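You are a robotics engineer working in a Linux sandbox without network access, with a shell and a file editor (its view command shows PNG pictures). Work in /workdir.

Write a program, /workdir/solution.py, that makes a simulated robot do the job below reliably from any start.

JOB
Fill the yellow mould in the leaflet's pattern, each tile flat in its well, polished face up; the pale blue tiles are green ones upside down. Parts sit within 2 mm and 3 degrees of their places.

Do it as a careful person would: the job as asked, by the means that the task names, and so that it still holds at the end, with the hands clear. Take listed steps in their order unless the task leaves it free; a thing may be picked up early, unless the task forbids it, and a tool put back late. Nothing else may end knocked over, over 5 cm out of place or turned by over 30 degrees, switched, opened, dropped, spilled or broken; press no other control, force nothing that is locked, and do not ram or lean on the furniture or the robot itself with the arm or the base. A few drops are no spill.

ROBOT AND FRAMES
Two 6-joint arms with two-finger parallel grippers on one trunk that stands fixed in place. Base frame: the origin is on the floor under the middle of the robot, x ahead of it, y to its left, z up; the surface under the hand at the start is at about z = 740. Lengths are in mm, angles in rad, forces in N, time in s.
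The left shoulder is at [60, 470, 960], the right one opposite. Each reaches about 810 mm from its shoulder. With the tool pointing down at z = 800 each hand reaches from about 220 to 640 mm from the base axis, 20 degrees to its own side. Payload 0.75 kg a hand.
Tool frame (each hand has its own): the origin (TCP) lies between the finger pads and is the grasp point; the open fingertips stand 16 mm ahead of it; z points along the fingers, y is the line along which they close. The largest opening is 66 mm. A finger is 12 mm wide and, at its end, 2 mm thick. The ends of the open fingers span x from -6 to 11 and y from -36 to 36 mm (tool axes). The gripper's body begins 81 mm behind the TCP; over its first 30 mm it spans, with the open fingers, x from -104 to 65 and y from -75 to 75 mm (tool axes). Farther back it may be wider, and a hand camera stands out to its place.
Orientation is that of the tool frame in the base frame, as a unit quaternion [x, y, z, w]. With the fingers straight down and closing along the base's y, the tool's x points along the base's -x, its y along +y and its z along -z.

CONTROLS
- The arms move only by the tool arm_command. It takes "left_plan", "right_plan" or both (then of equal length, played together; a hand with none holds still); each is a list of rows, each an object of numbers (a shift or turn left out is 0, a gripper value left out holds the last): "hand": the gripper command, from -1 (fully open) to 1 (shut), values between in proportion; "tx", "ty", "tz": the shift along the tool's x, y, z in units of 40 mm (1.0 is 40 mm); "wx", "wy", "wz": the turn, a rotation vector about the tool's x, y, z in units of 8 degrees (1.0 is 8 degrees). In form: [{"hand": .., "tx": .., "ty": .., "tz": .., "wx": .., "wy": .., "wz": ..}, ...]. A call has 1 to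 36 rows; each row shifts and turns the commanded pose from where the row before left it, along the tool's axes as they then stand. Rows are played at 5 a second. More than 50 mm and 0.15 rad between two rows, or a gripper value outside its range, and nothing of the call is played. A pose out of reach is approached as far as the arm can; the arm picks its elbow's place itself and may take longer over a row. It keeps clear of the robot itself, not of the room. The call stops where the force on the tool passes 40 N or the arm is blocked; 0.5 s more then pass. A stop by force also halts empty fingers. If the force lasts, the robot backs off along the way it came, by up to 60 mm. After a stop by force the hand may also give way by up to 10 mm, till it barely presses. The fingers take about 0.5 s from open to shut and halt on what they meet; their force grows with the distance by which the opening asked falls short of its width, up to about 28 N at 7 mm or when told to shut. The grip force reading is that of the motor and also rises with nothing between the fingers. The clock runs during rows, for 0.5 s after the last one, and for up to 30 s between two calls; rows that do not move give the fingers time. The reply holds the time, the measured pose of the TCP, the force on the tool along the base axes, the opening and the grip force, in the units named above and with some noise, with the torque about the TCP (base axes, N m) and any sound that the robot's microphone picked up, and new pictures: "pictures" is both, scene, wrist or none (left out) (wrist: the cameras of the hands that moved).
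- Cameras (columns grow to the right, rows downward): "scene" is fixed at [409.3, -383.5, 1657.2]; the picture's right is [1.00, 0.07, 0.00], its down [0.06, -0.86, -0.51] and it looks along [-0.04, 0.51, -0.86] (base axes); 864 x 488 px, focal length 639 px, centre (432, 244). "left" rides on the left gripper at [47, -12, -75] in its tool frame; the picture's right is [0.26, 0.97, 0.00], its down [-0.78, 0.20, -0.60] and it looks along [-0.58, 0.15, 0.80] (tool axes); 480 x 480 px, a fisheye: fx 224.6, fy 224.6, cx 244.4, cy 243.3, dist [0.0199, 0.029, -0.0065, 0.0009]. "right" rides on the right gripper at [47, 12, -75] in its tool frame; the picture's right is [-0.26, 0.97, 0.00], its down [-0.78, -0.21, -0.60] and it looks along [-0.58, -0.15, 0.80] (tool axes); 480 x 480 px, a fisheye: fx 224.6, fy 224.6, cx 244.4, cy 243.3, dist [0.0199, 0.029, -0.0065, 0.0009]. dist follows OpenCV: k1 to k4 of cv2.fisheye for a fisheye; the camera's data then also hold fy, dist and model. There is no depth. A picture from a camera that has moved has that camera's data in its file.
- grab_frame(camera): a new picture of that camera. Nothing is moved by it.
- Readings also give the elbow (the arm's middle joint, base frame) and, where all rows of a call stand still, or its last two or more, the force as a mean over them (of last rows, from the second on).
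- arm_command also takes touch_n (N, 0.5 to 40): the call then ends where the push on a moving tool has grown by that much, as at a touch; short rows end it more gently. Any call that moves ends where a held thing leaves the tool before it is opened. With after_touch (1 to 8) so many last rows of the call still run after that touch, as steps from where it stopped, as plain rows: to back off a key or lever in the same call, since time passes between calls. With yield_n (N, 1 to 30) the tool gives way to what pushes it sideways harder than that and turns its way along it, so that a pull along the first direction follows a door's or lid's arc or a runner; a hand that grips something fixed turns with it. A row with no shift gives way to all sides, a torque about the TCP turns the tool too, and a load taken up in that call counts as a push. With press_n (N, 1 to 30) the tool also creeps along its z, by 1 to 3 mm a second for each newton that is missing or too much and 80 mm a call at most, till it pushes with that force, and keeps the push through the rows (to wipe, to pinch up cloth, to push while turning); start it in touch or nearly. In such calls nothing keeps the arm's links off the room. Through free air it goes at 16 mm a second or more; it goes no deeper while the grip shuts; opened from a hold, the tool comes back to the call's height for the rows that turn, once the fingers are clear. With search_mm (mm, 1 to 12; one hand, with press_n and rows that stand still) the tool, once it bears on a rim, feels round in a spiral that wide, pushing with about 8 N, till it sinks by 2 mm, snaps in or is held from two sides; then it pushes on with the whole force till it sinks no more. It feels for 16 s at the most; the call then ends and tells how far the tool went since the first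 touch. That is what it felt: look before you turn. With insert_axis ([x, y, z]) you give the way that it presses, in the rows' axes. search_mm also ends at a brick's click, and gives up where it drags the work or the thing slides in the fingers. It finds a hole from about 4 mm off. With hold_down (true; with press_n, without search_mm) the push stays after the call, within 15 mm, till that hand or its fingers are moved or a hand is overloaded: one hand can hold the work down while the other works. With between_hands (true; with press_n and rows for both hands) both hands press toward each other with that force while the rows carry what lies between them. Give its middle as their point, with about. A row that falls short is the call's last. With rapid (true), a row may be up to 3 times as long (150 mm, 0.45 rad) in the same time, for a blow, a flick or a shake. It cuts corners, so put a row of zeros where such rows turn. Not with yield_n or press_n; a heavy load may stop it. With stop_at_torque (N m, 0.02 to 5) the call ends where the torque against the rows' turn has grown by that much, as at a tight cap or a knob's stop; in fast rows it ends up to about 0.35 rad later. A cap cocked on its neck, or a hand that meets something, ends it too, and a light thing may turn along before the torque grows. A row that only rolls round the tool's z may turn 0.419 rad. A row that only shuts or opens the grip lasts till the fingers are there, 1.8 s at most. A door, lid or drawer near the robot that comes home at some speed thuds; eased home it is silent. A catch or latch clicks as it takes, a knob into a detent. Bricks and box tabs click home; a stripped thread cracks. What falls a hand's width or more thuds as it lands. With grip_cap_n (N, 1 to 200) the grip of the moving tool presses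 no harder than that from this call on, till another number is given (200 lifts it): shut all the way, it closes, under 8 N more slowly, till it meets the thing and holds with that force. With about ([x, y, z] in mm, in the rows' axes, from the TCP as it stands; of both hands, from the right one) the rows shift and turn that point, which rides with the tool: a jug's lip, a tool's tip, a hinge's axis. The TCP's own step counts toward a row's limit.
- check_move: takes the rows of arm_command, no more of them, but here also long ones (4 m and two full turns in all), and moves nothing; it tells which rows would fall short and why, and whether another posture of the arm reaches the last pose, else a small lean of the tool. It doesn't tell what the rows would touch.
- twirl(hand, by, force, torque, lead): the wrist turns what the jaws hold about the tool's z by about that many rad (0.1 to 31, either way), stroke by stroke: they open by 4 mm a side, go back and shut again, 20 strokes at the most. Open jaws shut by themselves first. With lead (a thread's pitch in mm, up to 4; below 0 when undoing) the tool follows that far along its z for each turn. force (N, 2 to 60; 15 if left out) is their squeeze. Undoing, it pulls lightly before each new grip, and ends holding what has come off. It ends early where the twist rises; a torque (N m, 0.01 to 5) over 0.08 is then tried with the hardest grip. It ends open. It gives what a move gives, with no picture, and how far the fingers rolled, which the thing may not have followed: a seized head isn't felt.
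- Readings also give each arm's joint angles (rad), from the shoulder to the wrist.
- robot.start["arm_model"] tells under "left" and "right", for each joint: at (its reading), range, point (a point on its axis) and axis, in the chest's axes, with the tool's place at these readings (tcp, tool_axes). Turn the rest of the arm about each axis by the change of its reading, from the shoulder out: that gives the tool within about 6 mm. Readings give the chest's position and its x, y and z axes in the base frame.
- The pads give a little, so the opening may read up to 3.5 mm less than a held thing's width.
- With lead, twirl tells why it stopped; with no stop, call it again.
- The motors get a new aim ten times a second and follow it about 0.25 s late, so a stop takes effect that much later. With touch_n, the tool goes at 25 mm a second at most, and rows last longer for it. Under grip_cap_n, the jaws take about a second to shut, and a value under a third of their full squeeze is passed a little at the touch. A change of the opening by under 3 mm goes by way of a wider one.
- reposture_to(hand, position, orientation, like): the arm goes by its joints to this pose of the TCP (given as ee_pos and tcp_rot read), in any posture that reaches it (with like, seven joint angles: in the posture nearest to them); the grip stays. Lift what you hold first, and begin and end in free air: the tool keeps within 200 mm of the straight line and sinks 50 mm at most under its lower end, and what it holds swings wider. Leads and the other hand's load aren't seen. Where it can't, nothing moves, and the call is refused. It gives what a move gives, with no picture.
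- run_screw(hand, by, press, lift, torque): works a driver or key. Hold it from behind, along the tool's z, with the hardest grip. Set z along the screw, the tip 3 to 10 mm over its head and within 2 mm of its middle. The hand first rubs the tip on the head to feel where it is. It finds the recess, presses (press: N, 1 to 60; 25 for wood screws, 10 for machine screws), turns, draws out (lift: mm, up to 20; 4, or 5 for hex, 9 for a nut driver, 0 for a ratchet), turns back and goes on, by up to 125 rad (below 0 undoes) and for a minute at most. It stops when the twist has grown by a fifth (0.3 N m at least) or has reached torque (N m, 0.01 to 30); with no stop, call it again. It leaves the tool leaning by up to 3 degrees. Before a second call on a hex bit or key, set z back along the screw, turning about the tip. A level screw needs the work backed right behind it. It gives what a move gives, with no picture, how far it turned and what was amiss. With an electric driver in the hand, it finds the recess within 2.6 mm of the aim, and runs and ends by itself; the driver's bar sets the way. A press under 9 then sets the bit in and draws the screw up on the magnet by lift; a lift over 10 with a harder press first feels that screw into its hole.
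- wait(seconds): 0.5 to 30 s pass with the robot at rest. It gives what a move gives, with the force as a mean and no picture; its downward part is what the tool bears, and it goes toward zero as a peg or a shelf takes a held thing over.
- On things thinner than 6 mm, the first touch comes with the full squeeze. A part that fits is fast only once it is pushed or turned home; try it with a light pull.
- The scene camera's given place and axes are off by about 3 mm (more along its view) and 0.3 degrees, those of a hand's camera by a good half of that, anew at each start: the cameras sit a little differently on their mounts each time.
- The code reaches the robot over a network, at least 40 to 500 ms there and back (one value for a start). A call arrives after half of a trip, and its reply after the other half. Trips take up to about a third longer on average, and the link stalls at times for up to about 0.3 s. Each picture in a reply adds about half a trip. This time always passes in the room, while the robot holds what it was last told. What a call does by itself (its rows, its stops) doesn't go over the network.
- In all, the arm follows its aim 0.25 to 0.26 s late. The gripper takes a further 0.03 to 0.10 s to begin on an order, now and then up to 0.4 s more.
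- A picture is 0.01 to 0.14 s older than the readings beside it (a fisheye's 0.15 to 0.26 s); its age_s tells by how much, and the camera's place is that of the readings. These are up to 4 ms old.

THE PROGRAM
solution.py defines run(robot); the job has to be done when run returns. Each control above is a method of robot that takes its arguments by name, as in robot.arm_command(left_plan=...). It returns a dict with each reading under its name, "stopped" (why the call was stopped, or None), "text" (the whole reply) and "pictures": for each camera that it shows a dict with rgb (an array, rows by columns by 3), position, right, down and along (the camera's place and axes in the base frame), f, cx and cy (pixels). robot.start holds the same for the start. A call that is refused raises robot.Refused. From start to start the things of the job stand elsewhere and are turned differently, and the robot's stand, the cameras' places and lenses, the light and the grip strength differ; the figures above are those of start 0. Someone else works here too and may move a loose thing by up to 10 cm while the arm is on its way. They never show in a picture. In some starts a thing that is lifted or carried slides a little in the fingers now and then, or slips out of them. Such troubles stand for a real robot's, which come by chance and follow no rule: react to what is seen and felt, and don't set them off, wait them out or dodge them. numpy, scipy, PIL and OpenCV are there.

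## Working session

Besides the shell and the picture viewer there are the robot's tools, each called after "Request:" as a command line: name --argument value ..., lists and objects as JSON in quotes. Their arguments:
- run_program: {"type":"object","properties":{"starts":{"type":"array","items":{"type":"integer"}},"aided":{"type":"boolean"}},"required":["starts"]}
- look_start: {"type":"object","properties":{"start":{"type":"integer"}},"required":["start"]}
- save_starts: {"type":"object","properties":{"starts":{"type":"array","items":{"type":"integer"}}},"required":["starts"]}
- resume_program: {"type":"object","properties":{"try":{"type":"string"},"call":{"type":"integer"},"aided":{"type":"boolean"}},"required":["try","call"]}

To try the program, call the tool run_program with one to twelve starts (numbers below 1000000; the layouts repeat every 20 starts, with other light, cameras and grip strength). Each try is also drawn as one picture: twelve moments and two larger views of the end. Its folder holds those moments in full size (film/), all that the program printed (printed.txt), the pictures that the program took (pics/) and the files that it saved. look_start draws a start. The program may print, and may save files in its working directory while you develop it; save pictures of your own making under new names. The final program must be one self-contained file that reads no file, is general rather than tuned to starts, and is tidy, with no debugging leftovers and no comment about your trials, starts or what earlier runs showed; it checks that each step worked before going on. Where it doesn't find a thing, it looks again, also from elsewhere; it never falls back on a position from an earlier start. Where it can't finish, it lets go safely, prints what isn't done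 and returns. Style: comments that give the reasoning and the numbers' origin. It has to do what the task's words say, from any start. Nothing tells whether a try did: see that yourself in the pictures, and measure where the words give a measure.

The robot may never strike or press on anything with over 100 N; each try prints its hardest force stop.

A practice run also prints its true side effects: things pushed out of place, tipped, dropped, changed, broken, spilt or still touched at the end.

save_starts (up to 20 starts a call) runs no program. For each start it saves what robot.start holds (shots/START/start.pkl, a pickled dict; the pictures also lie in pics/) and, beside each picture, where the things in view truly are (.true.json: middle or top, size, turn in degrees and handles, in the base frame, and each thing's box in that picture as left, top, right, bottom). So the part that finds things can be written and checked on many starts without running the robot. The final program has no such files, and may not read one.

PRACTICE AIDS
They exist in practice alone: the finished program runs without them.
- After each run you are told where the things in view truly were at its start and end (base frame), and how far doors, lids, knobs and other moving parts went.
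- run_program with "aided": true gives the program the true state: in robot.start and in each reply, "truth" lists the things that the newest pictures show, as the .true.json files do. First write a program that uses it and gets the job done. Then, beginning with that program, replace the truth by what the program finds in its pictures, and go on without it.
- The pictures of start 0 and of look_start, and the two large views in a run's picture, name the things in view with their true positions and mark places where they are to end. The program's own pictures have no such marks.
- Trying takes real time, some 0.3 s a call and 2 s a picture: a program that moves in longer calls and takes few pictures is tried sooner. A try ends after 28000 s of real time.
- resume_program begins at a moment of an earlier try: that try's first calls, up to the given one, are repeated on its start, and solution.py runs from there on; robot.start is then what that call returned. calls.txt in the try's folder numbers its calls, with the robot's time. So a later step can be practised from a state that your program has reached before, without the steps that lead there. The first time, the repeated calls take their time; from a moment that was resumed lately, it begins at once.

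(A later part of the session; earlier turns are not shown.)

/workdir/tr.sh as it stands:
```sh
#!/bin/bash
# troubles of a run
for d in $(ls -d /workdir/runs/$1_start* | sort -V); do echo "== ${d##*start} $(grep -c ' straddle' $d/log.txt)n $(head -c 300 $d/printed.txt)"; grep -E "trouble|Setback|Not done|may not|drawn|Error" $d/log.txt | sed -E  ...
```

Request:
run_program --starts '[97,98,99,101,102,103,104,105,106,121,123,126]'

```text
start 97: the program ran to its end; ended at 871 s after 499 calls; force stops 0; side effects: none; picture: runs/024_start97/film.png
truly, at the start (base frame, mm): sample mould middle [403.0, 102.0, 744.0], turned -87.0 degrees; green mosaic tile middle [303.0, 299.0, 760.0], turned -92.0 degrees; green mosaic tile middle [472.0, -220.0, 760.0], turned -104.0 degrees; cream mosaic tile middle [469.0, 378.0, 760.0], turned -96.0 degrees; green mosaic tile middle [309.0, 388.0, 760.0], turned -99.0 degrees; red mosaic tile middle [549.0, -241.0, 760.0], turned -99.0 degrees; cream mosaic tile middle [389.0, 381.0, 760.0], turned -93.0 degrees; green mosaic tile middle [463.0, 290.0, 760.0], turned -92.0 degrees; green mosaic tile middle [296.0, -271.0, 760.0], turned -102.0 degrees; cream mosaic tile middle [394.0, -202.0, 760.0], turned -101.0 degrees; red mosaic tile middle [383.0, 295.0, 760.0], turned -90.0 degrees; green mosaic tile middle [374.0, -288.0, 760.0], turned -105.0 degrees; cream mosaic tile middle [549.0, 372.0, 760.0], turned -94.0 degrees; green mosaic tile middle [316.0, -185.0, 760.0], turned -101.0 degrees; green mosaic tile middle [452.0, -306.0, 760.0], turned -102.0 degrees; red mosaic tile middle [530.0, -324.0, 760.0], turned -106.0 degrees
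truly, at the end (base frame, mm): sample mould middle [384.0, 129.0, 744.0], turned -89.0 degrees; red mosaic tile middle [460.0, 206.0, 747.0], turned -89.0 degrees; green mosaic tile middle [460.0, 155.0, 747.0], turned -89.0 degrees; green mosaic tile middle [358.0, 204.0, 747.0], turned -89.0 degrees; cream mosaic tile middle [306.0, 204.0, 747.0], turned -90.0 degrees; green mosaic tile middle [409.0, 205.0, 747.0], turned -89.0 degrees; red mosaic tile middle [309.0, 51.0, 747.0], turned 1.0 degrees; cream mosaic tile middle [359.0, 153.0, 747.0], turned -179.0 degrees; green mosaic tile middle [308.0, 153.0, 747.0], turned -179.0 degrees; green mosaic tile middle [461.0, 104.0, 747.0], turned -89.0 degrees; cream mosaic tile middle [462.0, 53.0, 747.0], turned -179.0 degrees; red mosaic tile middle [409.0, 154.0, 747.0], turned -179.0 degrees; green mosaic tile middle [308.0, 102.0, 747.0], turned 1.0 degrees; cream mosaic tile middle [410.0, 103.0, 747.0], turned -179.0 degrees; green mosaic tile middle [410.0, 52.0, 747.0], turned -179.0 degrees; green mosaic tile middle [360.0, 51.0, 747.0], turned -179.0 degrees

start 98: the program ran to its end; ended at 896 s after 505 calls; force stops 0; side effects: none; picture: runs/024_start98/film.png
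truly, at the start (base frame, mm): sample mould middle [346.0, 148.0, 744.0], turned -104.0 degrees; red mosaic tile middle [477.0, 395.0, 760.0], turned -95.0 degrees; green mosaic tile middle [238.0, 416.0, 760.0], turned -94.0 degrees; green mosaic tile middle [392.0, -87.0, 760.0], turned -87.0 degrees; cream mosaic tile middle [406.0, 489.0, 760.0], turned -98.0 degrees; green mosaic tile middle [247.0, 504.0, 760.0], turned -100.0 degrees; red mosaic tile middle [472.0, -83.0, 760.0], turned -82.0 degrees; cream mosaic tile middle [327.0, 495.0, 760.0], turned -94.0 degrees; green mosaic tile middle [398.0, 402.0, 760.0], turned -94.0 degrees; green mosaic tile middle [239.0, -188.0, 760.0], turned -85.0 degrees; cream mosaic tile middle [313.0, -92.0, 760.0], turned -84.0 degrees; red mosaic tile middle [318.0, 409.0, 760.0], turned -92.0 degrees; green mosaic tile middle [319.0, -180.0, 760.0], turned -88.0 degrees; cream mosaic tile middle [486.0, 482.0, 760.0], turned -96.0 degrees; green mosaic tile middle [233.0, -100.0, 760.0], turned -83.0 degrees; green mosaic tile middle [399.0, -174.0, 760.0], turned -85.0 degrees
truly, at the end (base frame, mm): sample mould middle [352.0, 145.0, 744.0], turned -108.0 degrees; red mosaic tile middle [448.0, 194.0, 747.0], turned -108.0 degrees; green mosaic tile middle [353.0, 64.0, 747.0], turned -108.0 degrees; green mosaic tile middle [272.0, 145.0, 747.0], turned -108.0 degrees; cream mosaic tile middle [368.0, 112.0, 747.0], turned -108.0 degrees; green mosaic tile middle [352.0, 226.0, 747.0], turned -108.0 degrees; red mosaic tile middle [256.0, 96.0, 747.0], turned -18.0 degrees; cream mosaic tile middle [336.0, 177.0, 747.0], turned -108.0 degrees; green mosaic tile middle [417.0, 97.0, 747.0], turned -108.0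 degrees; green mosaic tile middle [432.0, 145.0, 747.0], turned 162.0 degrees; cream mosaic tile middle [401.0, 48.0, 747.0], turned -18.0 degrees; red mosaic tile middle [384.0, 161.0, 747.0], turned -108.0 degrees; green mosaic tile middle [401.0, 210.0, 747.0], turned -18.0 degrees; cream mosaic tile middle [303.0, 242.0, 747.0], turned -108.0 degrees; green mosaic tile middle [287.0, 193.0, 747.0], turned 162.0 degrees; green mosaic tile middle [305.0, 80.0, 747.0], turned -18.0 degrees

start 99: the program ran to its end; ended at 1035 s after 516 calls; force stops 0; side effects: none; picture: runs/024_start99/film.png
truly, at the start (base frame, mm): sample mould middle [431.0, 146.0, 744.0], turned -84.0 degrees; red mosaic tile middle [547.0, 377.0, 760.0], turned -84.0 degrees; green mosaic tile middle [308.0, 353.0, 760.0], turned -83.0 degrees; green mosaic tile middle [442.0, -47.0, 760.0], turned -89.0 degrees; cream mosaic tile middle [459.0, 456.0, 760.0], turned -87.0 degrees; green mosaic tile middle [300.0, 442.0, 760.0], turned -90.0 degrees; red mosaic tile middle [522.0, -46.0, 760.0], turned -84.0 degrees; cream mosaic tile middle [380.0, 448.0, 760.0], turned -84.0 degrees; green mosaic tile middle [467.0, 369.0, 760.0], turned -83.0 degrees; green mosaic tile middle [285.0, -142.0, 760.0], turned -87.0 degrees; cream mosaic tile middle [362.0, -49.0, 760.0], turned -86.0 degrees; red mosaic tile middle [387.0, 361.0, 760.0], turned -81.0 degrees; green mosaic tile middle [365.0, -138.0, 760.0], turned -90.0 degrees; cream mosaic tile middle [539.0, 464.0, 760.0], turned -86.0 degrees; green mosaic tile middle [282.0, -54.0, 760.0], turned -86.0 degrees; green mosaic tile middle [445.0, -135.0, 760.0], turned -87.0 degrees
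truly, at the end (base frame, mm): sample mould middle [403.0, 160.0, 744.0], turned -81.0 degrees; red mosaic tile middle [467.0, 247.0, 747.0], turned -81.0 degrees; green mosaic tile middle [331.0, 123.0, 747.0], turned -171.0 degrees; green mosaic tile middle [324.0, 174.0, 747.0], turned -171.0 degrees; cream mosaic tile middle [433.0, 138.0, 747.0], turned -171.0 degrees; green mosaic tile middle [483.0, 146.0, 747.0], turned -171.0 degrees; red mosaic tile middle [340.0, 73.0, 747.0], turned 8.0 degrees; cream mosaic tile middle [316.0, 224.0, 747.0], turned -171.0 degrees; green mosaic tile middle [417.0, 239.0, 747.0], turned -81.0 degrees; green mosaic tile middle [390.0, 81.0, 747.0], turned -171.0 degrees; cream mosaic tile middle [491.0, 96.0, 747.0], turned -81.0 degrees; red mosaic tile middle [382.0, 131.0, 747.0], turned -171.0 degrees; green mosaic tile middle [441.0, 88.0, 747.0], turned 9.0 degrees; cream mosaic tile middle [374.0, 182.0, 747.0], turned -171.0 degrees; green mosaic tile middle [475.0, 197.0, 747.0], turned -81.0 degrees; green mosaic tile middle [367.0, 231.0, 747.0], turned 9.0 degrees

start 101: the program ran to its end; ended at 118 s after 77 calls; force stops 0; side effects: ms tile21 is still touched; picture: runs/024_start101/film.png
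truly, at the start (base frame, mm): sample mould middle [488.0, 98.0, 744.0], turned 98.0 degrees; red mosaic tile middle [537.0, 339.0, 760.0], turned -95.0 degrees; green mosaic tile middle [298.0, 361.0, 760.0], turned -94.0 degrees; green mosaic tile middle [506.0, -111.0, 760.0], turned -90.0 degrees; cream mosaic tile middle [466.0, 434.0, 760.0], turned -98.0 degrees; green mosaic tile middle [307.0, 449.0, 760.0], turned -101.0 degrees; red mosaic tile middle [586.0, -111.0, 760.0], turned -85.0 degrees; cream mosaic tile middle [386.0, 440.0, 760.0], turned -94.0 degrees; green mosaic tile middle [457.0, 346.0, 760.0], turned -94.0 degrees; green mosaic tile middle [348.0, -203.0, 760.0], turned -88.0 degrees; cream mosaic tile middle [426.0, -112.0, 760.0], turned -87.0 degrees; red mosaic tile middle [377.0, 354.0, 760.0], turned -92.0 degrees; green mosaic tile middle [428.0, -200.0, 760.0], turned -91.0 degrees; cream mosaic tile middle [545.0, 426.0, 760.0], turned -96.0 degrees; green mosaic tile middle [346.0, -116.0, 760.0], turned -86.0 degrees; green mosaic tile middle [508.0, -198.0, 760.0], turned -88.0 degrees
truly, at the end (base frame, mm): sample mould middle [419.0, 159.0, 744.0], turned 98.0 degrees; red mosaic tile middle [537.0, 339.0, 760.0], turned -95.0 degrees; green mosaic tile middle [298.0, 361.0, 760.0], turned -94.0 degrees; green mosaic tile middle [506.0, -111.0, 760.0], turned -90.0 degrees; cream mosaic tile middle [466.0, 434.0, 760.0], turned -98.0 degrees; green mosaic tile middle [307.0, 449.0, 760.0], turned -101.0 degrees; red mosaic tile middle [586.0, -111.0, 760.0], turned -85.0 degrees; cream mosaic tile middle [386.0, 440.0, 760.0], turned -94.0 degrees; green mosaic tile middle [457.0, 346.0, 760.0], turned -94.0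 degrees; green mosaic tile middle [348.0, -203.0, 760.0], turned -88.0 degrees; cream mosaic tile middle [283.0, 447.0, 880.0], turned 1.0 degrees; red mosaic tile middle [377.0, 354.0, 760.0], turned -92.0 degrees; green mosaic tile middle [428.0, -200.0, 760.0], turned -91.0 degrees; cream mosaic tile middle [545.0, 426.0, 760.0], turned -96.0 degrees; green mosaic tile middle [346.0, -116.0, 760.0], turned -86.0 degrees; green mosaic tile middle [508.0, -198.0, 760.0], turned -88.0 degrees

start 102: the program ran to its end; ended at 1065 s after 471 calls; force stops 0; side effects: none; picture: runs/024_start102/film.png
truly, at the start (base frame, mm): sample mould middle [361.0, 55.0, 744.0], turned -7.0 degrees; red mosaic tile middle [541.0, 316.0, 760.0], turned -86.0 degrees; green mosaic tile middle [301.0, 302.0, 760.0], turned -85.0 degrees; green mosaic tile middle [447.0, -154.0, 760.0], turned -78.0 degrees; cream mosaic tile middle [457.0, 399.0, 760.0], turned -90.0 degrees; green mosaic tile middle [297.0, 391.0, 760.0], turned -92.0 degrees; red mosaic tile middle [525.0, -138.0, 760.0], turned -73.0 degrees; cream mosaic tile middle [377.0, 393.0, 760.0], turned -86.0 degrees; green mosaic tile middle [461.0, 311.0, 760.0], turned -86.0 degrees; green mosaic tile middle [310.0, -276.0, 760.0], turned -76.0 degrees; cream mosaic tile middle [369.0, -171.0, 760.0], turned -75.0 degrees; red mosaic tile middle [381.0, 307.0, 760.0], turned -84.0 degrees; green mosaic tile middle [388.0, -257.0, 760.0], turned -79.0 degrees; cream mosaic tile middle [537.0, 402.0, 760.0], turned -88.0 degrees; green mosaic tile middle [291.0, -191.0, 760.0], turned -75.0 degrees; green mosaic tile middle [466.0, -239.0, 760.0], turned -76.0 degrees
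truly, at the end (base frame, mm): sample mould middle [351.0, 74.0, 744.0], turned -7.0 degrees; red mosaic tile middle [380.0, 96.0, 747.0], turned -97.0 degrees; green mosaic tile middle [430.0, 89.0, 747.0], turned -97.0 degrees; green mosaic tile middle [424.0, 39.0, 747.0], turned 173.0 degrees; cream mosaic tile middle [285.0, 160.0, 747.0], turned 174.0 degrees; green mosaic tile middle [279.0, 109.0, 747.0], turned 173.0 degrees; red mosaic tile middle [323.0, 51.0, 747.0], turned -7.0 degrees; cream mosaic tile middle [329.0, 102.0, 747.0], turned 173.0 degrees; green mosaic tile middle [272.0, 58.0, 747.0], turned 173.0 degrees; green mosaic tile middle [386.0, 146.0, 747.0], turned 173.0 degrees; cream mosaic tile middle [417.0, -12.0, 747.0], turned -7.0 degrees; red mosaic tile middle [437.0, 140.0, 747.0], turned -97.0 degrees; green mosaic tile middle [367.0, -5.0, 747.0], turned -7.0 degrees; cream mosaic tile middle [373.0, 45.0, 747.0], turned 173.0 degrees; green mosaic tile middle [335.0, 153.0, 747.0], turned 173.0 degrees; green mosaic tile middle [317.0, 1.0, 747.0], turned -7.0 degrees

start 103: the program ran to its end; ended at 951 s after 549 calls; force stops 0; side effects: none; picture: runs/024_start103/film.png
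truly, at the start (base frame, mm): sample mould middle [547.0, 121.0, 744.0], turned 44.0 degrees; red mosaic tile middle [659.0, 353.0, 760.0], turned -92.0 degrees; green mosaic tile middle [419.0, 360.0, 760.0], turned -90.0 degrees; green mosaic tile middle [543.0, -143.0, 760.0], turned -85.0 degrees; cream mosaic tile middle [583.0, 443.0, 760.0], turned -95.0 degrees; green mosaic tile middle [423.0, 449.0, 760.0], turned -97.0 degrees; red mosaic tile middle [623.0, -137.0, 760.0], turned -80.0 degrees; cream mosaic tile middle [503.0, 444.0, 760.0], turned -91.0 degrees; green mosaic tile middle [579.0, 355.0, 760.0], turned -91.0 degrees; green mosaic tile middle [394.0, -249.0, 760.0], turned -83.0 degrees; cream mosaic tile middle [464.0, -151.0, 760.0], turned -82.0 degrees; red mosaic tile middle [499.0, 358.0, 760.0], turned -89.0 degrees; green mosaic tile middle [473.0, -239.0, 760.0], turned -86.0 degrees; cream mosaic tile middle [663.0, 440.0, 760.0], turned -93.0 degrees; green mosaic tile middle [384.0, -162.0, 760.0], turned -82.0 degrees; green mosaic tile middle [553.0, -230.0, 760.0], turned -83.0 degrees
truly, at the end (base frame, mm): sample mould middle [539.0, 112.0, 744.0], turned 42.0 degrees; red mosaic tile middle [537.0, 77.0, 747.0], turned -138.0 degrees; green mosaic tile middle [500.0, 43.0, 747.0], turned -138.0 degrees; green mosaic tile middle [469.0, 152.0, 747.0], turned 132.0 degrees; cream mosaic tile middle [431.0, 118.0, 747.0], turned -137.0 degrees; green mosaic tile middle [465.0, 81.0, 747.0], turned -138.0 degrees; red mosaic tile middle [541.0, 149.0, 747.0], turned -48.0 degrees; cream mosaic tile middle [503.0, 115.0, 747.0], turned -138.0 degrees; green mosaic tile middle [579.0, 183.0, 747.0], turned -138.0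 degrees; green mosaic tile middle [506.0, 187.0, 747.0], turned 132.0 degrees; cream mosaic tile middle [575.0, 111.0, 747.0], turned -48.0 degrees; red mosaic tile middle [544.0, 221.0, 747.0], turned -138.0 degrees; green mosaic tile middle [572.0, 39.0, 747.0], turned -48.0 degrees; cream mosaic tile middle [647.0, 108.0, 747.0], turned -138.0 degrees; green mosaic tile middle [613.0, 145.0, 747.0], turned 132.0 degrees; green mosaic tile middle [610.0, 73.0, 747.0], turned -48.0 degrees

start 104: the program ran to its end; ended at 832 s after 473 calls; force stops 0; side effects: none; picture: runs/024_start104/film.png
truly, at the start (base frame, mm): sample mould middle [428.0, 104.0, 744.0], turned 86.0 degrees; red mosaic tile middle [540.0, 331.0, 760.0], turned -99.0 degrees; green mosaic tile middle [303.0, 369.0, 760.0], turned -98.0 degrees; green mosaic tile middle [412.0, -112.0, 760.0], turned -87.0 degrees; cream mosaic tile middle [476.0, 430.0, 760.0], turned -102.0 degrees; green mosaic tile middle [318.0, 456.0, 760.0], turned -104.0 degrees; red mosaic tile middle [492.0, -109.0, 760.0], turned -82.0 degrees; cream mosaic tile middle [397.0, 442.0, 760.0], turned -98.0 degrees; green mosaic tile middle [461.0, 344.0, 760.0], turned -98.0 degrees; green mosaic tile middle [258.0, -212.0, 760.0], turned -85.0 degrees; cream mosaic tile middle [332.0, -117.0, 760.0], turned -84.0 degrees; red mosaic tile middle [382.0, 356.0, 760.0], turned -96.0 degrees; green mosaic tile middle [338.0, -205.0, 760.0], turned -88.0 degrees; cream mosaic tile middle [555.0, 417.0, 760.0], turned -100.0 degrees; green mosaic tile middle [252.0, -125.0, 760.0], turned -84.0 degrees; green mosaic tile middle [418.0, -200.0, 760.0], turned -85.0 degrees
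truly, at the end (base frame, mm): sample mould middle [404.0, 123.0, 744.0], turned 87.0 degrees; red mosaic tile middle [486.0, 194.0, 747.0], turned -93.0 degrees; green mosaic tile middle [426.0, 45.0, 747.0], turned 177.0 degrees; green mosaic tile middle [435.0, 197.0, 747.0], turned 177.0 degrees; cream mosaic tile middle [429.0, 96.0, 747.0], turned -93.0 degrees; green mosaic tile middle [480.0, 92.0, 747.0], turned 177.0 degrees; red mosaic tile middle [324.0, 51.0, 747.0], turned -4.0 degrees; cream mosaic tile middle [332.0, 204.0, 747.0], turned -93.0 degrees; green mosaic tile middle [384.0, 200.0, 747.0], turned -93.0 degrees; green mosaic tile middle [330.0, 153.0, 747.0], turned 87.0 degrees; cream mosaic tile middle [477.0, 42.0, 747.0], turned -93.0 degrees; red mosaic tile middle [432.0, 146.0, 747.0], turned -93.0 degrees; green mosaic tile middle [375.0, 48.0, 747.0], turned -3.0 degrees; cream mosaic tile middle [381.0, 150.0, 747.0], turned -93.0 degrees; green mosaic tile middle [483.0, 143.0, 747.0], turned 177.0 degrees; green mosaic tile middle [326.0, 102.0, 747.0], turned -4.0 degrees

start 105: the program ran to its end; ended at 1172 s after 580 calls; force stops 0; side effects: none; picture: runs/024_start105/film.png
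truly, at the start (base frame, mm): sample mould middle [522.0, -9.0, 744.0], turned 93.0 degrees; red mosaic tile middle [650.0, 284.0, 760.0], turned -76.0 degrees; green mosaic tile middle [417.0, 227.0, 760.0], turned -75.0 degrees; green mosaic tile middle [499.0, -193.0, 760.0], turned -88.0 degrees; cream mosaic tile middle [553.0, 351.0, 760.0], turned -79.0 degrees; green mosaic tile middle [397.0, 313.0, 760.0], turned -82.0 degrees; red mosaic tile middle [579.0, -191.0, 760.0], turned -83.0 degrees; cream mosaic tile middle [475.0, 331.0, 760.0], turned -76.0 degrees; green mosaic tile middle [573.0, 265.0, 760.0], turned -75.0 degrees; green mosaic tile middle [344.0, -290.0, 760.0], turned -86.0 degrees; cream mosaic tile middle [419.0, -197.0, 760.0], turned -85.0 degrees; red mosaic tile middle [495.0, 246.0, 760.0], turned -73.0 degrees; green mosaic tile middle [424.0, -285.0, 760.0], turned -89.0 degrees; cream mosaic tile middle [630.0, 369.0, 760.0], turned -77.0 degrees; green mosaic tile middle [339.0, -203.0, 760.0], turned -85.0 degrees; green mosaic tile middle [504.0, -280.0, 760.0], turned -86.0 degrees
truly, at the end (base frame, mm): sample mould middle [521.0, -3.0, 744.0], turned 92.0 degrees; red mosaic tile middle [594.0, 77.0, 747.0], turned 2.0 degrees; green mosaic tile middle [598.0, -25.0, 747.0], turned 92.0 degrees; green mosaic tile middle [443.0, 20.0, 747.0], turned 92.0 degrees; cream mosaic tile middle [547.0, -27.0, 747.0], turned -178.0 degrees; green mosaic tile middle [543.0, 75.0, 747.0], turned -178.0 degrees; red mosaic tile middle [496.0, -29.0, 747.0], turned 2.0 degrees; cream mosaic tile middle [441.0, 71.0, 747.0], turned -178.0 degrees; green mosaic tile middle [596.0, 25.0, 747.0], turned -178.0 degrees; green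 mosaic tile middle [492.0, 73.0, 747.0], turned 92.0 degrees; cream mosaic tile middle [600.0, -76.0, 747.0], turned -88.0 degrees; red mosaic tile middle [545.0, 24.0, 747.0], turned -88.0 degrees; green mosaic tile middle [549.0, -78.0, 747.0], turned 2.0 degrees; cream mosaic tile middle [494.0, 22.0, 747.0], turned -178.0 degrees; green mosaic tile middle [445.0, -31.0, 747.0], turned 92.0 degrees; green mosaic tile middle [499.0, -80.0, 747.0], turned 2.0 degrees

start 106: the program ran to its end; ended at 1312 s after 720 calls; force stops 0; side effects: none; picture: runs/024_start106/film.png
truly, at the start (base frame, mm): sample mould middle [540.0, 97.0, 744.0], turned -104.0 degrees; red mosaic tile middle [643.0, 338.0, 760.0], turned -97.0 degrees; green mosaic tile middle [405.0, 367.0, 760.0], turned -95.0 degrees; green mosaic tile middle [563.0, -136.0, 760.0], turned -81.0 degrees; cream mosaic tile middle [575.0, 435.0, 760.0], turned -100.0 degrees; green mosaic tile middle [417.0, 455.0, 760.0], turned -102.0 degrees; red mosaic tile middle [642.0, -125.0, 760.0], turned -76.0 degrees; cream mosaic tile middle [496.0, 444.0, 760.0], turned -96.0 degrees; green mosaic tile middle [564.0, 348.0, 760.0], turned -96.0 degrees; green mosaic tile middle [420.0, -251.0, 760.0], turned -80.0 degrees; cream mosaic tile middle [484.0, -149.0, 760.0], turned -78.0 degrees; red mosaic tile middle [484.0, 358.0, 760.0], turned -94.0 degrees; green mosaic tile middle [499.0, -236.0, 760.0], turned -82.0 degrees; cream mosaic tile middle [655.0, 425.0, 760.0], turned -98.0 degrees; green mosaic tile middle [405.0, -164.0, 760.0], turned -78.0 degrees; green mosaic tile middle [577.0, -223.0, 760.0], turned -79.0 degrees
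truly, at the end (base frame, mm): sample mould middle [551.0, 119.0, 744.0], turned -102.0 degrees; red mosaic tile middle [641.0, 179.0, 747.0], turned -102.0 degrees; green mosaic tile middle [481.0, 160.0, 747.0], turned -102.0 degrees; green mosaic tile middle [470.0, 110.0, 747.0], turned -12.0 degrees; cream mosaic tile middle [531.0, 149.0, 747.0], turned -102.0 degrees; green mosaic tile middle [541.0, 199.0, 747.0], turned -102.0 degrees; red mosaic tile middle [581.0, 139.0, 747.0], turned -12.0 degrees; cream mosaic tile middle [491.0, 210.0, 747.0], turned -102.0 degrees; green mosaic tile middle [510.0, 50.0, 747.0], turned -102.0 degrees; green mosaic tile middle [620.0, 79.0, 747.0], turned 168.0 degrees; cream mosaic tile middle [610.0, 29.0, 747.0], turned -12.0 degrees; red mosaic tile middle [460.0, 60.0, 747.0], turned -102.0 degrees; green mosaic tile middle [560.0, 40.0, 747.0], turned -12.0 degrees; cream mosaic tile middle [570.0, 89.0, 747.0], turned -101.0 degrees; green mosaic tile middle [591.0, 189.0, 747.0], turned 168.0 degrees; green mosaic tile middle [631.0, 129.0, 747.0], turned -102.0 degrees

start 121: the program ran to its end; ended at 122 s after 76 calls; force stops 0; side effects: ms tile21 is still touched; picture: runs/024_start121/film.png
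truly, at the start (base frame, mm): sample mould middle [488.0, 98.0, 744.0], turned 98.0 degrees; red mosaic tile middle [537.0, 339.0, 760.0], turned -95.0 degrees; green mosaic tile middle [298.0, 361.0, 760.0], turned -94.0 degrees; green mosaic tile middle [506.0, -111.0, 760.0], turned -90.0 degrees; cream mosaic tile middle [466.0, 434.0, 760.0], turned -98.0 degrees; green mosaic tile middle [307.0, 449.0, 760.0], turned -101.0 degrees; red mosaic tile middle [586.0, -111.0, 760.0], turned -85.0 degrees; cream mosaic tile middle [386.0, 440.0, 760.0], turned -94.0 degrees; green mosaic tile middle [457.0, 346.0, 760.0], turned -94.0 degrees; green mosaic tile middle [348.0, -203.0, 760.0], turned -88.0 degrees; cream mosaic tile middle [426.0, -112.0, 760.0], turned -87.0 degrees; red mosaic tile middle [377.0, 354.0, 760.0], turned -92.0 degrees; green mosaic tile middle [428.0, -200.0, 760.0], turned -91.0 degrees; cream mosaic tile middle [545.0, 426.0, 760.0], turned -96.0 degrees; green mosaic tile middle [346.0, -116.0, 760.0], turned -86.0 degrees; green mosaic tile middle [508.0, -198.0, 760.0], turned -88.0 degrees
truly, at the end (base frame, mm): sample mould middle [428.0, 160.0, 744.0], turned 98.0 degrees; red mosaic tile middle [537.0, 339.0, 760.0], turned -95.0 degrees; green mosaic tile middle [298.0, 361.0, 760.0], turned -94.0 degrees; green mosaic tile middle [506.0, -111.0, 760.0], turned -90.0 degrees; cream mosaic tile middle [466.0, 434.0, 760.0], turned -98.0 degrees; green mosaic tile middle [307.0, 449.0, 760.0], turned -101.0 degrees; red mosaic tile middle [586.0, -111.0, 760.0], turned -85.0 degrees; cream mosaic tile middle [386.0, 440.0, 760.0], turned -94.0 degrees; green mosaic tile middle [457.0, 346.0, 760.0], turned -94.0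 degrees; green mosaic tile middle [348.0, -203.0, 760.0], turned -88.0 degrees; cream mosaic tile middle [286.0, 441.0, 881.0], turned 1.0 degrees; red mosaic tile middle [377.0, 354.0, 760.0], turned -92.0 degrees; green mosaic tile middle [428.0, -200.0, 760.0], turned -91.0 degrees; cream mosaic tile middle [545.0, 426.0, 760.0], turned -96.0 degrees; green mosaic tile middle [346.0, -116.0, 760.0], turned -86.0 degrees; green mosaic tile middle [508.0, -198.0, 760.0], turned -88.0 degrees

start 123: the program ran to its end; ended at 1048 s after 559 calls; force stops 0; side effects: none; picture: runs/024_start123/film.png
truly, at the start (base frame, mm): sample mould middle [547.0, 121.0, 744.0], turned 44.0 degrees; red mosaic tile middle [659.0, 352.0, 760.0], turned -92.0 degrees; green mosaic tile middle [420.0, 360.0, 760.0], turned -90.0 degrees; green mosaic tile middle [543.0, -143.0, 760.0], turned -85.0 degrees; cream mosaic tile middle [583.0, 443.0, 760.0], turned -95.0 degrees; green mosaic tile middle [423.0, 448.0, 760.0], turned -97.0 degrees; red mosaic tile middle [623.0, -137.0, 760.0], turned -80.0 degrees; cream mosaic tile middle [503.0, 444.0, 760.0], turned -91.0 degrees; green mosaic tile middle [579.0, 355.0, 760.0], turned -91.0 degrees; green mosaic tile middle [394.0, -249.0, 760.0], turned -83.0 degrees; cream mosaic tile middle [464.0, -151.0, 760.0], turned -82.0 degrees; red mosaic tile middle [500.0, 358.0, 760.0], turned -89.0 degrees; green mosaic tile middle [473.0, -239.0, 760.0], turned -86.0 degrees; cream mosaic tile middle [663.0, 439.0, 760.0], turned -93.0 degrees; green mosaic tile middle [384.0, -162.0, 760.0], turned -82.0 degrees; green mosaic tile middle [553.0, -231.0, 760.0], turned -83.0 degrees
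truly, at the end (base frame, mm): sample mould middle [539.0, 112.0, 744.0], turned 42.0 degrees; red mosaic tile middle [537.0, 76.0, 747.0], turned -138.0 degrees; green mosaic tile middle [499.0, 42.0, 747.0], turned -138.0 degrees; green mosaic tile middle [506.0, 185.0, 747.0], turned 132.0 degrees; cream mosaic tile middle [503.0, 114.0, 747.0], turned -137.0 degrees; green mosaic tile middle [613.0, 144.0, 747.0], turned -138.0 degrees; red mosaic tile middle [541.0, 148.0, 747.0], turned 42.0 degrees; cream mosaic tile middle [431.0, 117.0, 747.0], turned -137.0 degrees; green mosaic tile middle [465.0, 80.0, 747.0], turned -138.0 degrees; green mosaic tile middle [469.0, 151.0, 747.0], turned 132.0 degrees; cream mosaic tile middle [575.0, 110.0, 747.0], turned -48.0 degrees; red mosaic tile middle [544.0, 220.0, 747.0], turned -138.0 degrees; green mosaic tile middle [571.0, 38.0, 747.0], turned -47.0 degrees; cream mosaic tile middle [647.0, 107.0, 747.0], turned -138.0 degrees; green mosaic tile middle [579.0, 182.0, 747.0], turned 132.0 degrees; green mosaic tile middle [610.0, 72.0, 747.0], turned -48.0 degrees

start 126: the program ran to its end; ended at 1097 s after 552 calls; force stops 0; side effects: none; picture: runs/024_start126/film.png
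truly, at the start (base frame, mm): sample mould middle [540.0, 97.0, 744.0], turned -104.0 degrees; red mosaic tile middle [643.0, 339.0, 760.0], turned -97.0 degrees; green mosaic tile middle [405.0, 367.0, 760.0], turned -95.0 degrees; green mosaic tile middle [563.0, -136.0, 760.0], turned -81.0 degrees; cream mosaic tile middle [575.0, 435.0, 760.0], turned -100.0 degrees; green mosaic tile middle [417.0, 455.0, 760.0], turned -102.0 degrees; red mosaic tile middle [642.0, -125.0, 760.0], turned -76.0 degrees; cream mosaic tile middle [496.0, 444.0, 760.0], turned -96.0 degrees; green mosaic tile middle [564.0, 348.0, 760.0], turned -96.0 degrees; green mosaic tile middle [420.0, -251.0, 760.0], turned -80.0 degrees; cream mosaic tile middle [484.0, -149.0, 760.0], turned -78.0 degrees; red mosaic tile middle [484.0, 358.0, 760.0], turned -94.0 degrees; green mosaic tile middle [499.0, -236.0, 760.0], turned -82.0 degrees; cream mosaic tile middle [655.0, 425.0, 760.0], turned -98.0 degrees; green mosaic tile middle [405.0, -164.0, 760.0], turned -78.0 degrees; green mosaic tile middle [577.0, -223.0, 760.0], turned -79.0 degrees
truly, at the end (base frame, mm): sample mould middle [550.0, 121.0, 744.0], turned -103.0 degrees; red mosaic tile middle [581.0, 140.0, 747.0], turned -103.0 degrees; green mosaic tile middle [508.0, 52.0, 747.0], turned -103.0 degrees; green mosaic tile middle [630.0, 128.0, 747.0], turned 167.0 degrees; cream mosaic tile middle [493.0, 213.0, 747.0], turned -103.0 degrees; green mosaic tile middle [470.0, 114.0, 747.0], turned -103.0 degrees; red mosaic tile middle [642.0, 178.0, 747.0], turned -13.0 degrees; cream mosaic tile middle [531.0, 152.0, 747.0], turned -103.0 degrees; green mosaic tile middle [592.0, 190.0, 747.0], turned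 -103.0 degrees; green mosaic tile middle [542.0, 202.0, 747.0], turned 167.0 degrees; cream mosaic tile middle [569.0, 91.0, 747.0], turned -13.0 degrees; red mosaic tile middle [459.0, 64.0, 747.0], turned -103.0 degrees; green mosaic tile middle [558.0, 41.0, 747.0], turned -13.0 degrees; cream mosaic tile middle [607.0, 29.0, 747.0], turned -103.0 degrees; green mosaic tile middle [481.0, 163.0, 747.0], turned 167.0 degrees; green mosaic tile middle [619.0, 79.0, 747.0], turned -13.0 degrees
```

```bash
cd /workdir; ./tr.sh 024; cut -c1-190 runs/024_start101/log.txt | grep -v '  step\|^\[ *[0-9]* *[0-9]*\]   scan' | tail -n +8 | head -90
```

```text
== 97 0n 
[ 339 603] (left hand): the held thing left the tool
[ 450 795] (left hand): the held thing left the tool
== 98 2n 
[ 29 49] drawn [35.6 -8.5 0.0] [ 0.0 0.0 -1.3]
== 99 2n 
[ 207 429] the tile has slid up between the fingers
== 101 1n 
[ 30 50] drawn [-71.3 63.1 0.0] [0.0 0.0 0.2]
[ 42 71] the tile has slid up between the fingers
[ 46 77] there is no free place for the tile
[ 50 82] there is no free place for the tile
[ 54 87] there is no free place for the tile
[ 58 92] there is no free place for the tile
[ 62 97] there is no free place for the tile
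[ 66 102] there is no free place for the tile
[ 70 107] there is no free place for the tile
[ 74 112] there is no free place for the tile
[ 74 112] Not done: there is no free place for the tile. Still to fill: 1/4, 1/3, 1/2, 1/1, 2/4, 2/3, 2/2, 2/1
== 102 0n 
[ 140 318] (right hand): the held thing left the tool
== 103 2n 
[ 30 55] drawn [-46.1 23.5 0.0] [0.0 0.0 3.3]
== 104 2n 
[ 22 50] the tile in the fingers isn't seen
== 105 2n 
[ 33 61] drawn [-121.6 32.6 0.0] [ 0.0 0.0 -0.8]
[ 169 342] (right hand): the held thing left the tool
[ 236 490] (left hand): the held thing left the tool
[ 315 652] (right hand): the held thing left the tool
== 106 4n 
[ 59 115] drawn [-59.9 67.2 0.0] [0.0 0.0 0.0]
[ 207 388] (left hand): the held thing left the tool
[ 445 825] (left hand): the held thing left the tool
== 121 1n 
[ 31 53] drawn [-60.2 64.2 0.0] [0.0 0.0 0.1]
[ 41 74] the tile has slid up between the fingers
[ 45 79] there is no free place for the tile
[ 49 85] there is no free place for the tile
[ 53 90] there is no free place for the tile
[ 57 94] there is no free place for the tile
[ 61 99] there is no free place for the tile
[ 65 104] there is no free place for the tile
[ 69 109] there is no free place for the tile
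[ 73 115] there is no free place for the tile
[ 73 115] Not done: there is no free place for the tile. Still to fill: 1/4, 1/3, 1/2, 1/1, 2/4, 2/3, 2/2, 2/1
== 123 2n 
[ 35 62] drawn [-60.2 18.9 0.0] [ 0.0 0.0 -0.4]
== 126 2n 
[ 28 57] drawn [-51.4 68.1 0.0] [ 0.0 0.0 -0.3]
[  15    32]     match mould  30 0.93 [-2.0  2.7 -0.3] [-0.0 -0.1 -0.2]
[  18    35]     match mould  0 0.96 [-0.5  0.2 -0.1] [-0.0 -0.0  0.1]
[  21    37]     match mould  0 0.93 [-0.0 -0.3  0.2] [-0.1  0.1 -0.0]
[  22    40]   slide
[  26    44]   let_go
[  30    50]     match mould  60 0.91 [1.2 0.6 0.3] [-0.0  0.1  0.4]
[  30    50]   drawn [-71.3  63.1   0.0] [0.0 0.0 0.2]
[  30    50] (3, 0) cream cream False left -35
[  30    50]   pick
[  32    58]     match cream  30 1.00 [-10.4   2.0  -0.0] [-0.1  0.6 -0.6]
[  32    58]   grip
[  36    62]     match cream  0 0.97 [-0.3 -0.2  0.5] [ 0.1  0.1 -0.2]
[  38    64]     match cream  0 1.00 [-0.3  0.0  0.3] [ 0.0  0.1 -0.1]
[  39    65]   gripped 47.4 depth 6.6
[  40    66]   insert
[  42    71]     match cream held 0 0.84 [ 2.4 -0.6  2.8] [-0.7  0.7  0.1]
[  42    71]     match mould  30 0.97 [2.3 1.7 1.8] [-0.1 -0.7 -0.2]
[  42    71]    state [-3.7 -4.9] h 71.8 [-0.8  1.6  0.5] depth 9.1
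[  42    71] Setback: the tile has slid up between the fingers
[  42    71]   recover
[  46    77]     match mould  60 0.86 [-2.1 -1.2  0.0] [ 0.2 -0.3  0.0]
[  46    77]    state [81.6 79.1] h 198.3 [ 8.5 41.8 -9.1] depth 9.1
[  46    77]   set_down
[  46    77] Setback: there is no free place for the tile
[  46    77]   recover
[  50    82]     match mould  60 0.89 [ 0.0 -0.1  0.1] [ 0.2 -0.0 -0.1]
[  50    82]   set_down
[  50    82] Setback: there is no free place for the tile
[  50    82]   recover
[  54    87]     match mould  60 0.84 [-0.1  0.0 -0.1] [-0.1  0.0  0.1]
[  54    87]   set_down
[  54    87] Setback: there is no free place for the tile
[  54    87]   recover
[  58    92]     match mould  60 0.82 [-0.0 -0.3  0.0] [-0.1 -0.0 -0.0]
[  58    92]   set_down
[  58    92] Setback: there is no free place for the tile
[  58    92]   recover
[  62    97]     match mould  60 0.87 [-0.2  0.3 -0.1] [ 0.1  0.0 -0.0]
[  62    97]   set_down
[  62    97] Setback: there is no free place for the tile
[  62    97]   recover
[  66   102]     match mould  60 0.91 [ 0.2 -0.1 -0.0] [ 0.1 -0.0  0.0]
[  66   102]   set_down
[  66   102] Setback: there is no free place for the tile
[  66   102]   recover
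[  70   107]     match mould  60 0.86 [-0.1  0.1  0.4] [ 0.0 -0.1 -0.1]
[  70   107]   set_down
[  70   107] Setback: there is no free place for the tile
[  70   107]   recover
[  74   112]     match mould  60 0.87 [-0.1 -0.0 -0.2] [0.1 0.0 0.1]
[  74   112]   set_down
[  74   112] Setback: there is no free place for the tile
[  74   112] Not done: there is no free place for the tile. Still to fill: 1/4, 1/3, 1/2, 1/1, 2/4, 2/3, 2/2, 2/1, 3/4, 3/3, 3/2, 3/1, 4/4, 4/3, 4/2, 4/1 (row/column from the far left)
[  74   112] The mould is left 92 mm from its place.
[  74   112]   withdraw
[  76   115]   set_down
```

```bash
cd /workdir && cat t72.py | head -40; ls t7[3-9].py; cat t77.py | head -50; ls runs/024_start101
```

```text
# dry check of shift + push home
exec(open('/workdir/dev.py').read())
class R: pass
for i in (1,3,5,6,11,18):
    r=R(); r.start=start(i); j=Job(r)
    pic=Picture(r.start['pictures']['scene']); pic.balance(); j.chart(pic)
    m,_=load(i); j.mould=Thing('mould',flat(*m['centre'],wrap(m['yaw']*DEG,np.pi/2)))
    xs=np.concatenate([t.corners()[:,0] for t in j.racks+[j.mould]]); j.x_range=xs.min(),xs.max()
    print(i,'mould',j.mould.T[:2,3],round(yaw_of(j.mould.T)/DEG),'racks',[(t.T[:2,3],round(yaw_of(t.T)/DEG)) for t in j.racks],np.array(j.x_range))
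    class Got(Exception): pass
    def go(arm,T,g=None):
        f=sys._getframe(1); raise Got(arm,f.f_locals['side'],round(f.f_locals['lean']/DEG),T[:3,3],f.f_locals['cost'](arm,f.f_locals['side'],f.f_locals['lean']))
    j.go=go
    def st(*a):
        try: Job.straddle(j,*a); print('   no straddle',a)
        except Got as g: print('   straddle',a,g.args[0].name,g.args[1:]); return g.args[0]
    j.straddle=st; j.pinch=j.let_go=j.sight=j.view=lambda *a:None
    j.slide=lambda arm,way: print('      slide',way)
    j.shift_mould(); print('  astray',round(j.astray()))
    j.check_all=lambda:None; j.finish(); print('  astray',round(j.astray()))
t73.py
t74.py
t75.py
t76.py
t77.py
t78.py
t79.py
# hand-over sights: all candidate fits per picture, with the converged pose as reference
exec(open('/workdir/rv.py').read())
out=[]
for d in sorted(glob.glob('runs/019_start*')+glob.glob('runs/021_start*')+glob.glob('runs/022_start*')):
    run=d.split('/')[1].replace('_start','/'); dd,L=getlog(d.split('/')[1])
    ms=[e for e in L if e['k']=='match' and e['colour']=='shaded']
    for i,e in enumerate(ms):
        if e['reach']!=40: continue
        grp=[e]+list(itertools.takewhile(lambda x:x['reach']!=40 and x['n']<e['n']+14,ms[i+1:]))
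        ref=grp[-1]['after']
        p=picof(dd,L,e['n']); p.T=e['cam']; t=thingof(e,'before'); before=t.T
        hits=[hit for depth in range(-24,37,12) for hit in find(p,'shaded',before@shift(0,0,depth),40,0.4)[:4]]
        hits.sort(key=lambda hit: distance(hit[1],before)/400-hit[0])
        c=[]
        for k,g in enumerate([T for _,T in hits[:4]]+[before]):
            for reaches in [(5,3,2,1.5,1.5),(10,7,4,2.5,1.5,1.5)]:
                t.T=g; s=fit(p,t,e['doubt'],e['loose'],reaches)
                c.append((k,s[:4].copy(),apply(inv(ref),t.T[:3,3]),face_share(p,t,LOOKS['shaded'])))
        out.append((run,e['n'],e['score'],apply(inv(ref),e['after'][:3,3]),[round(x['score'],2) for x in grp[1:]],c))
pickle.dump(out,open('/tmp/ho.pkl','wb')); print(len(out))
calls.txt
film
film.png
log.pkl
log.txt
pics
printed.txt
solution.py
```

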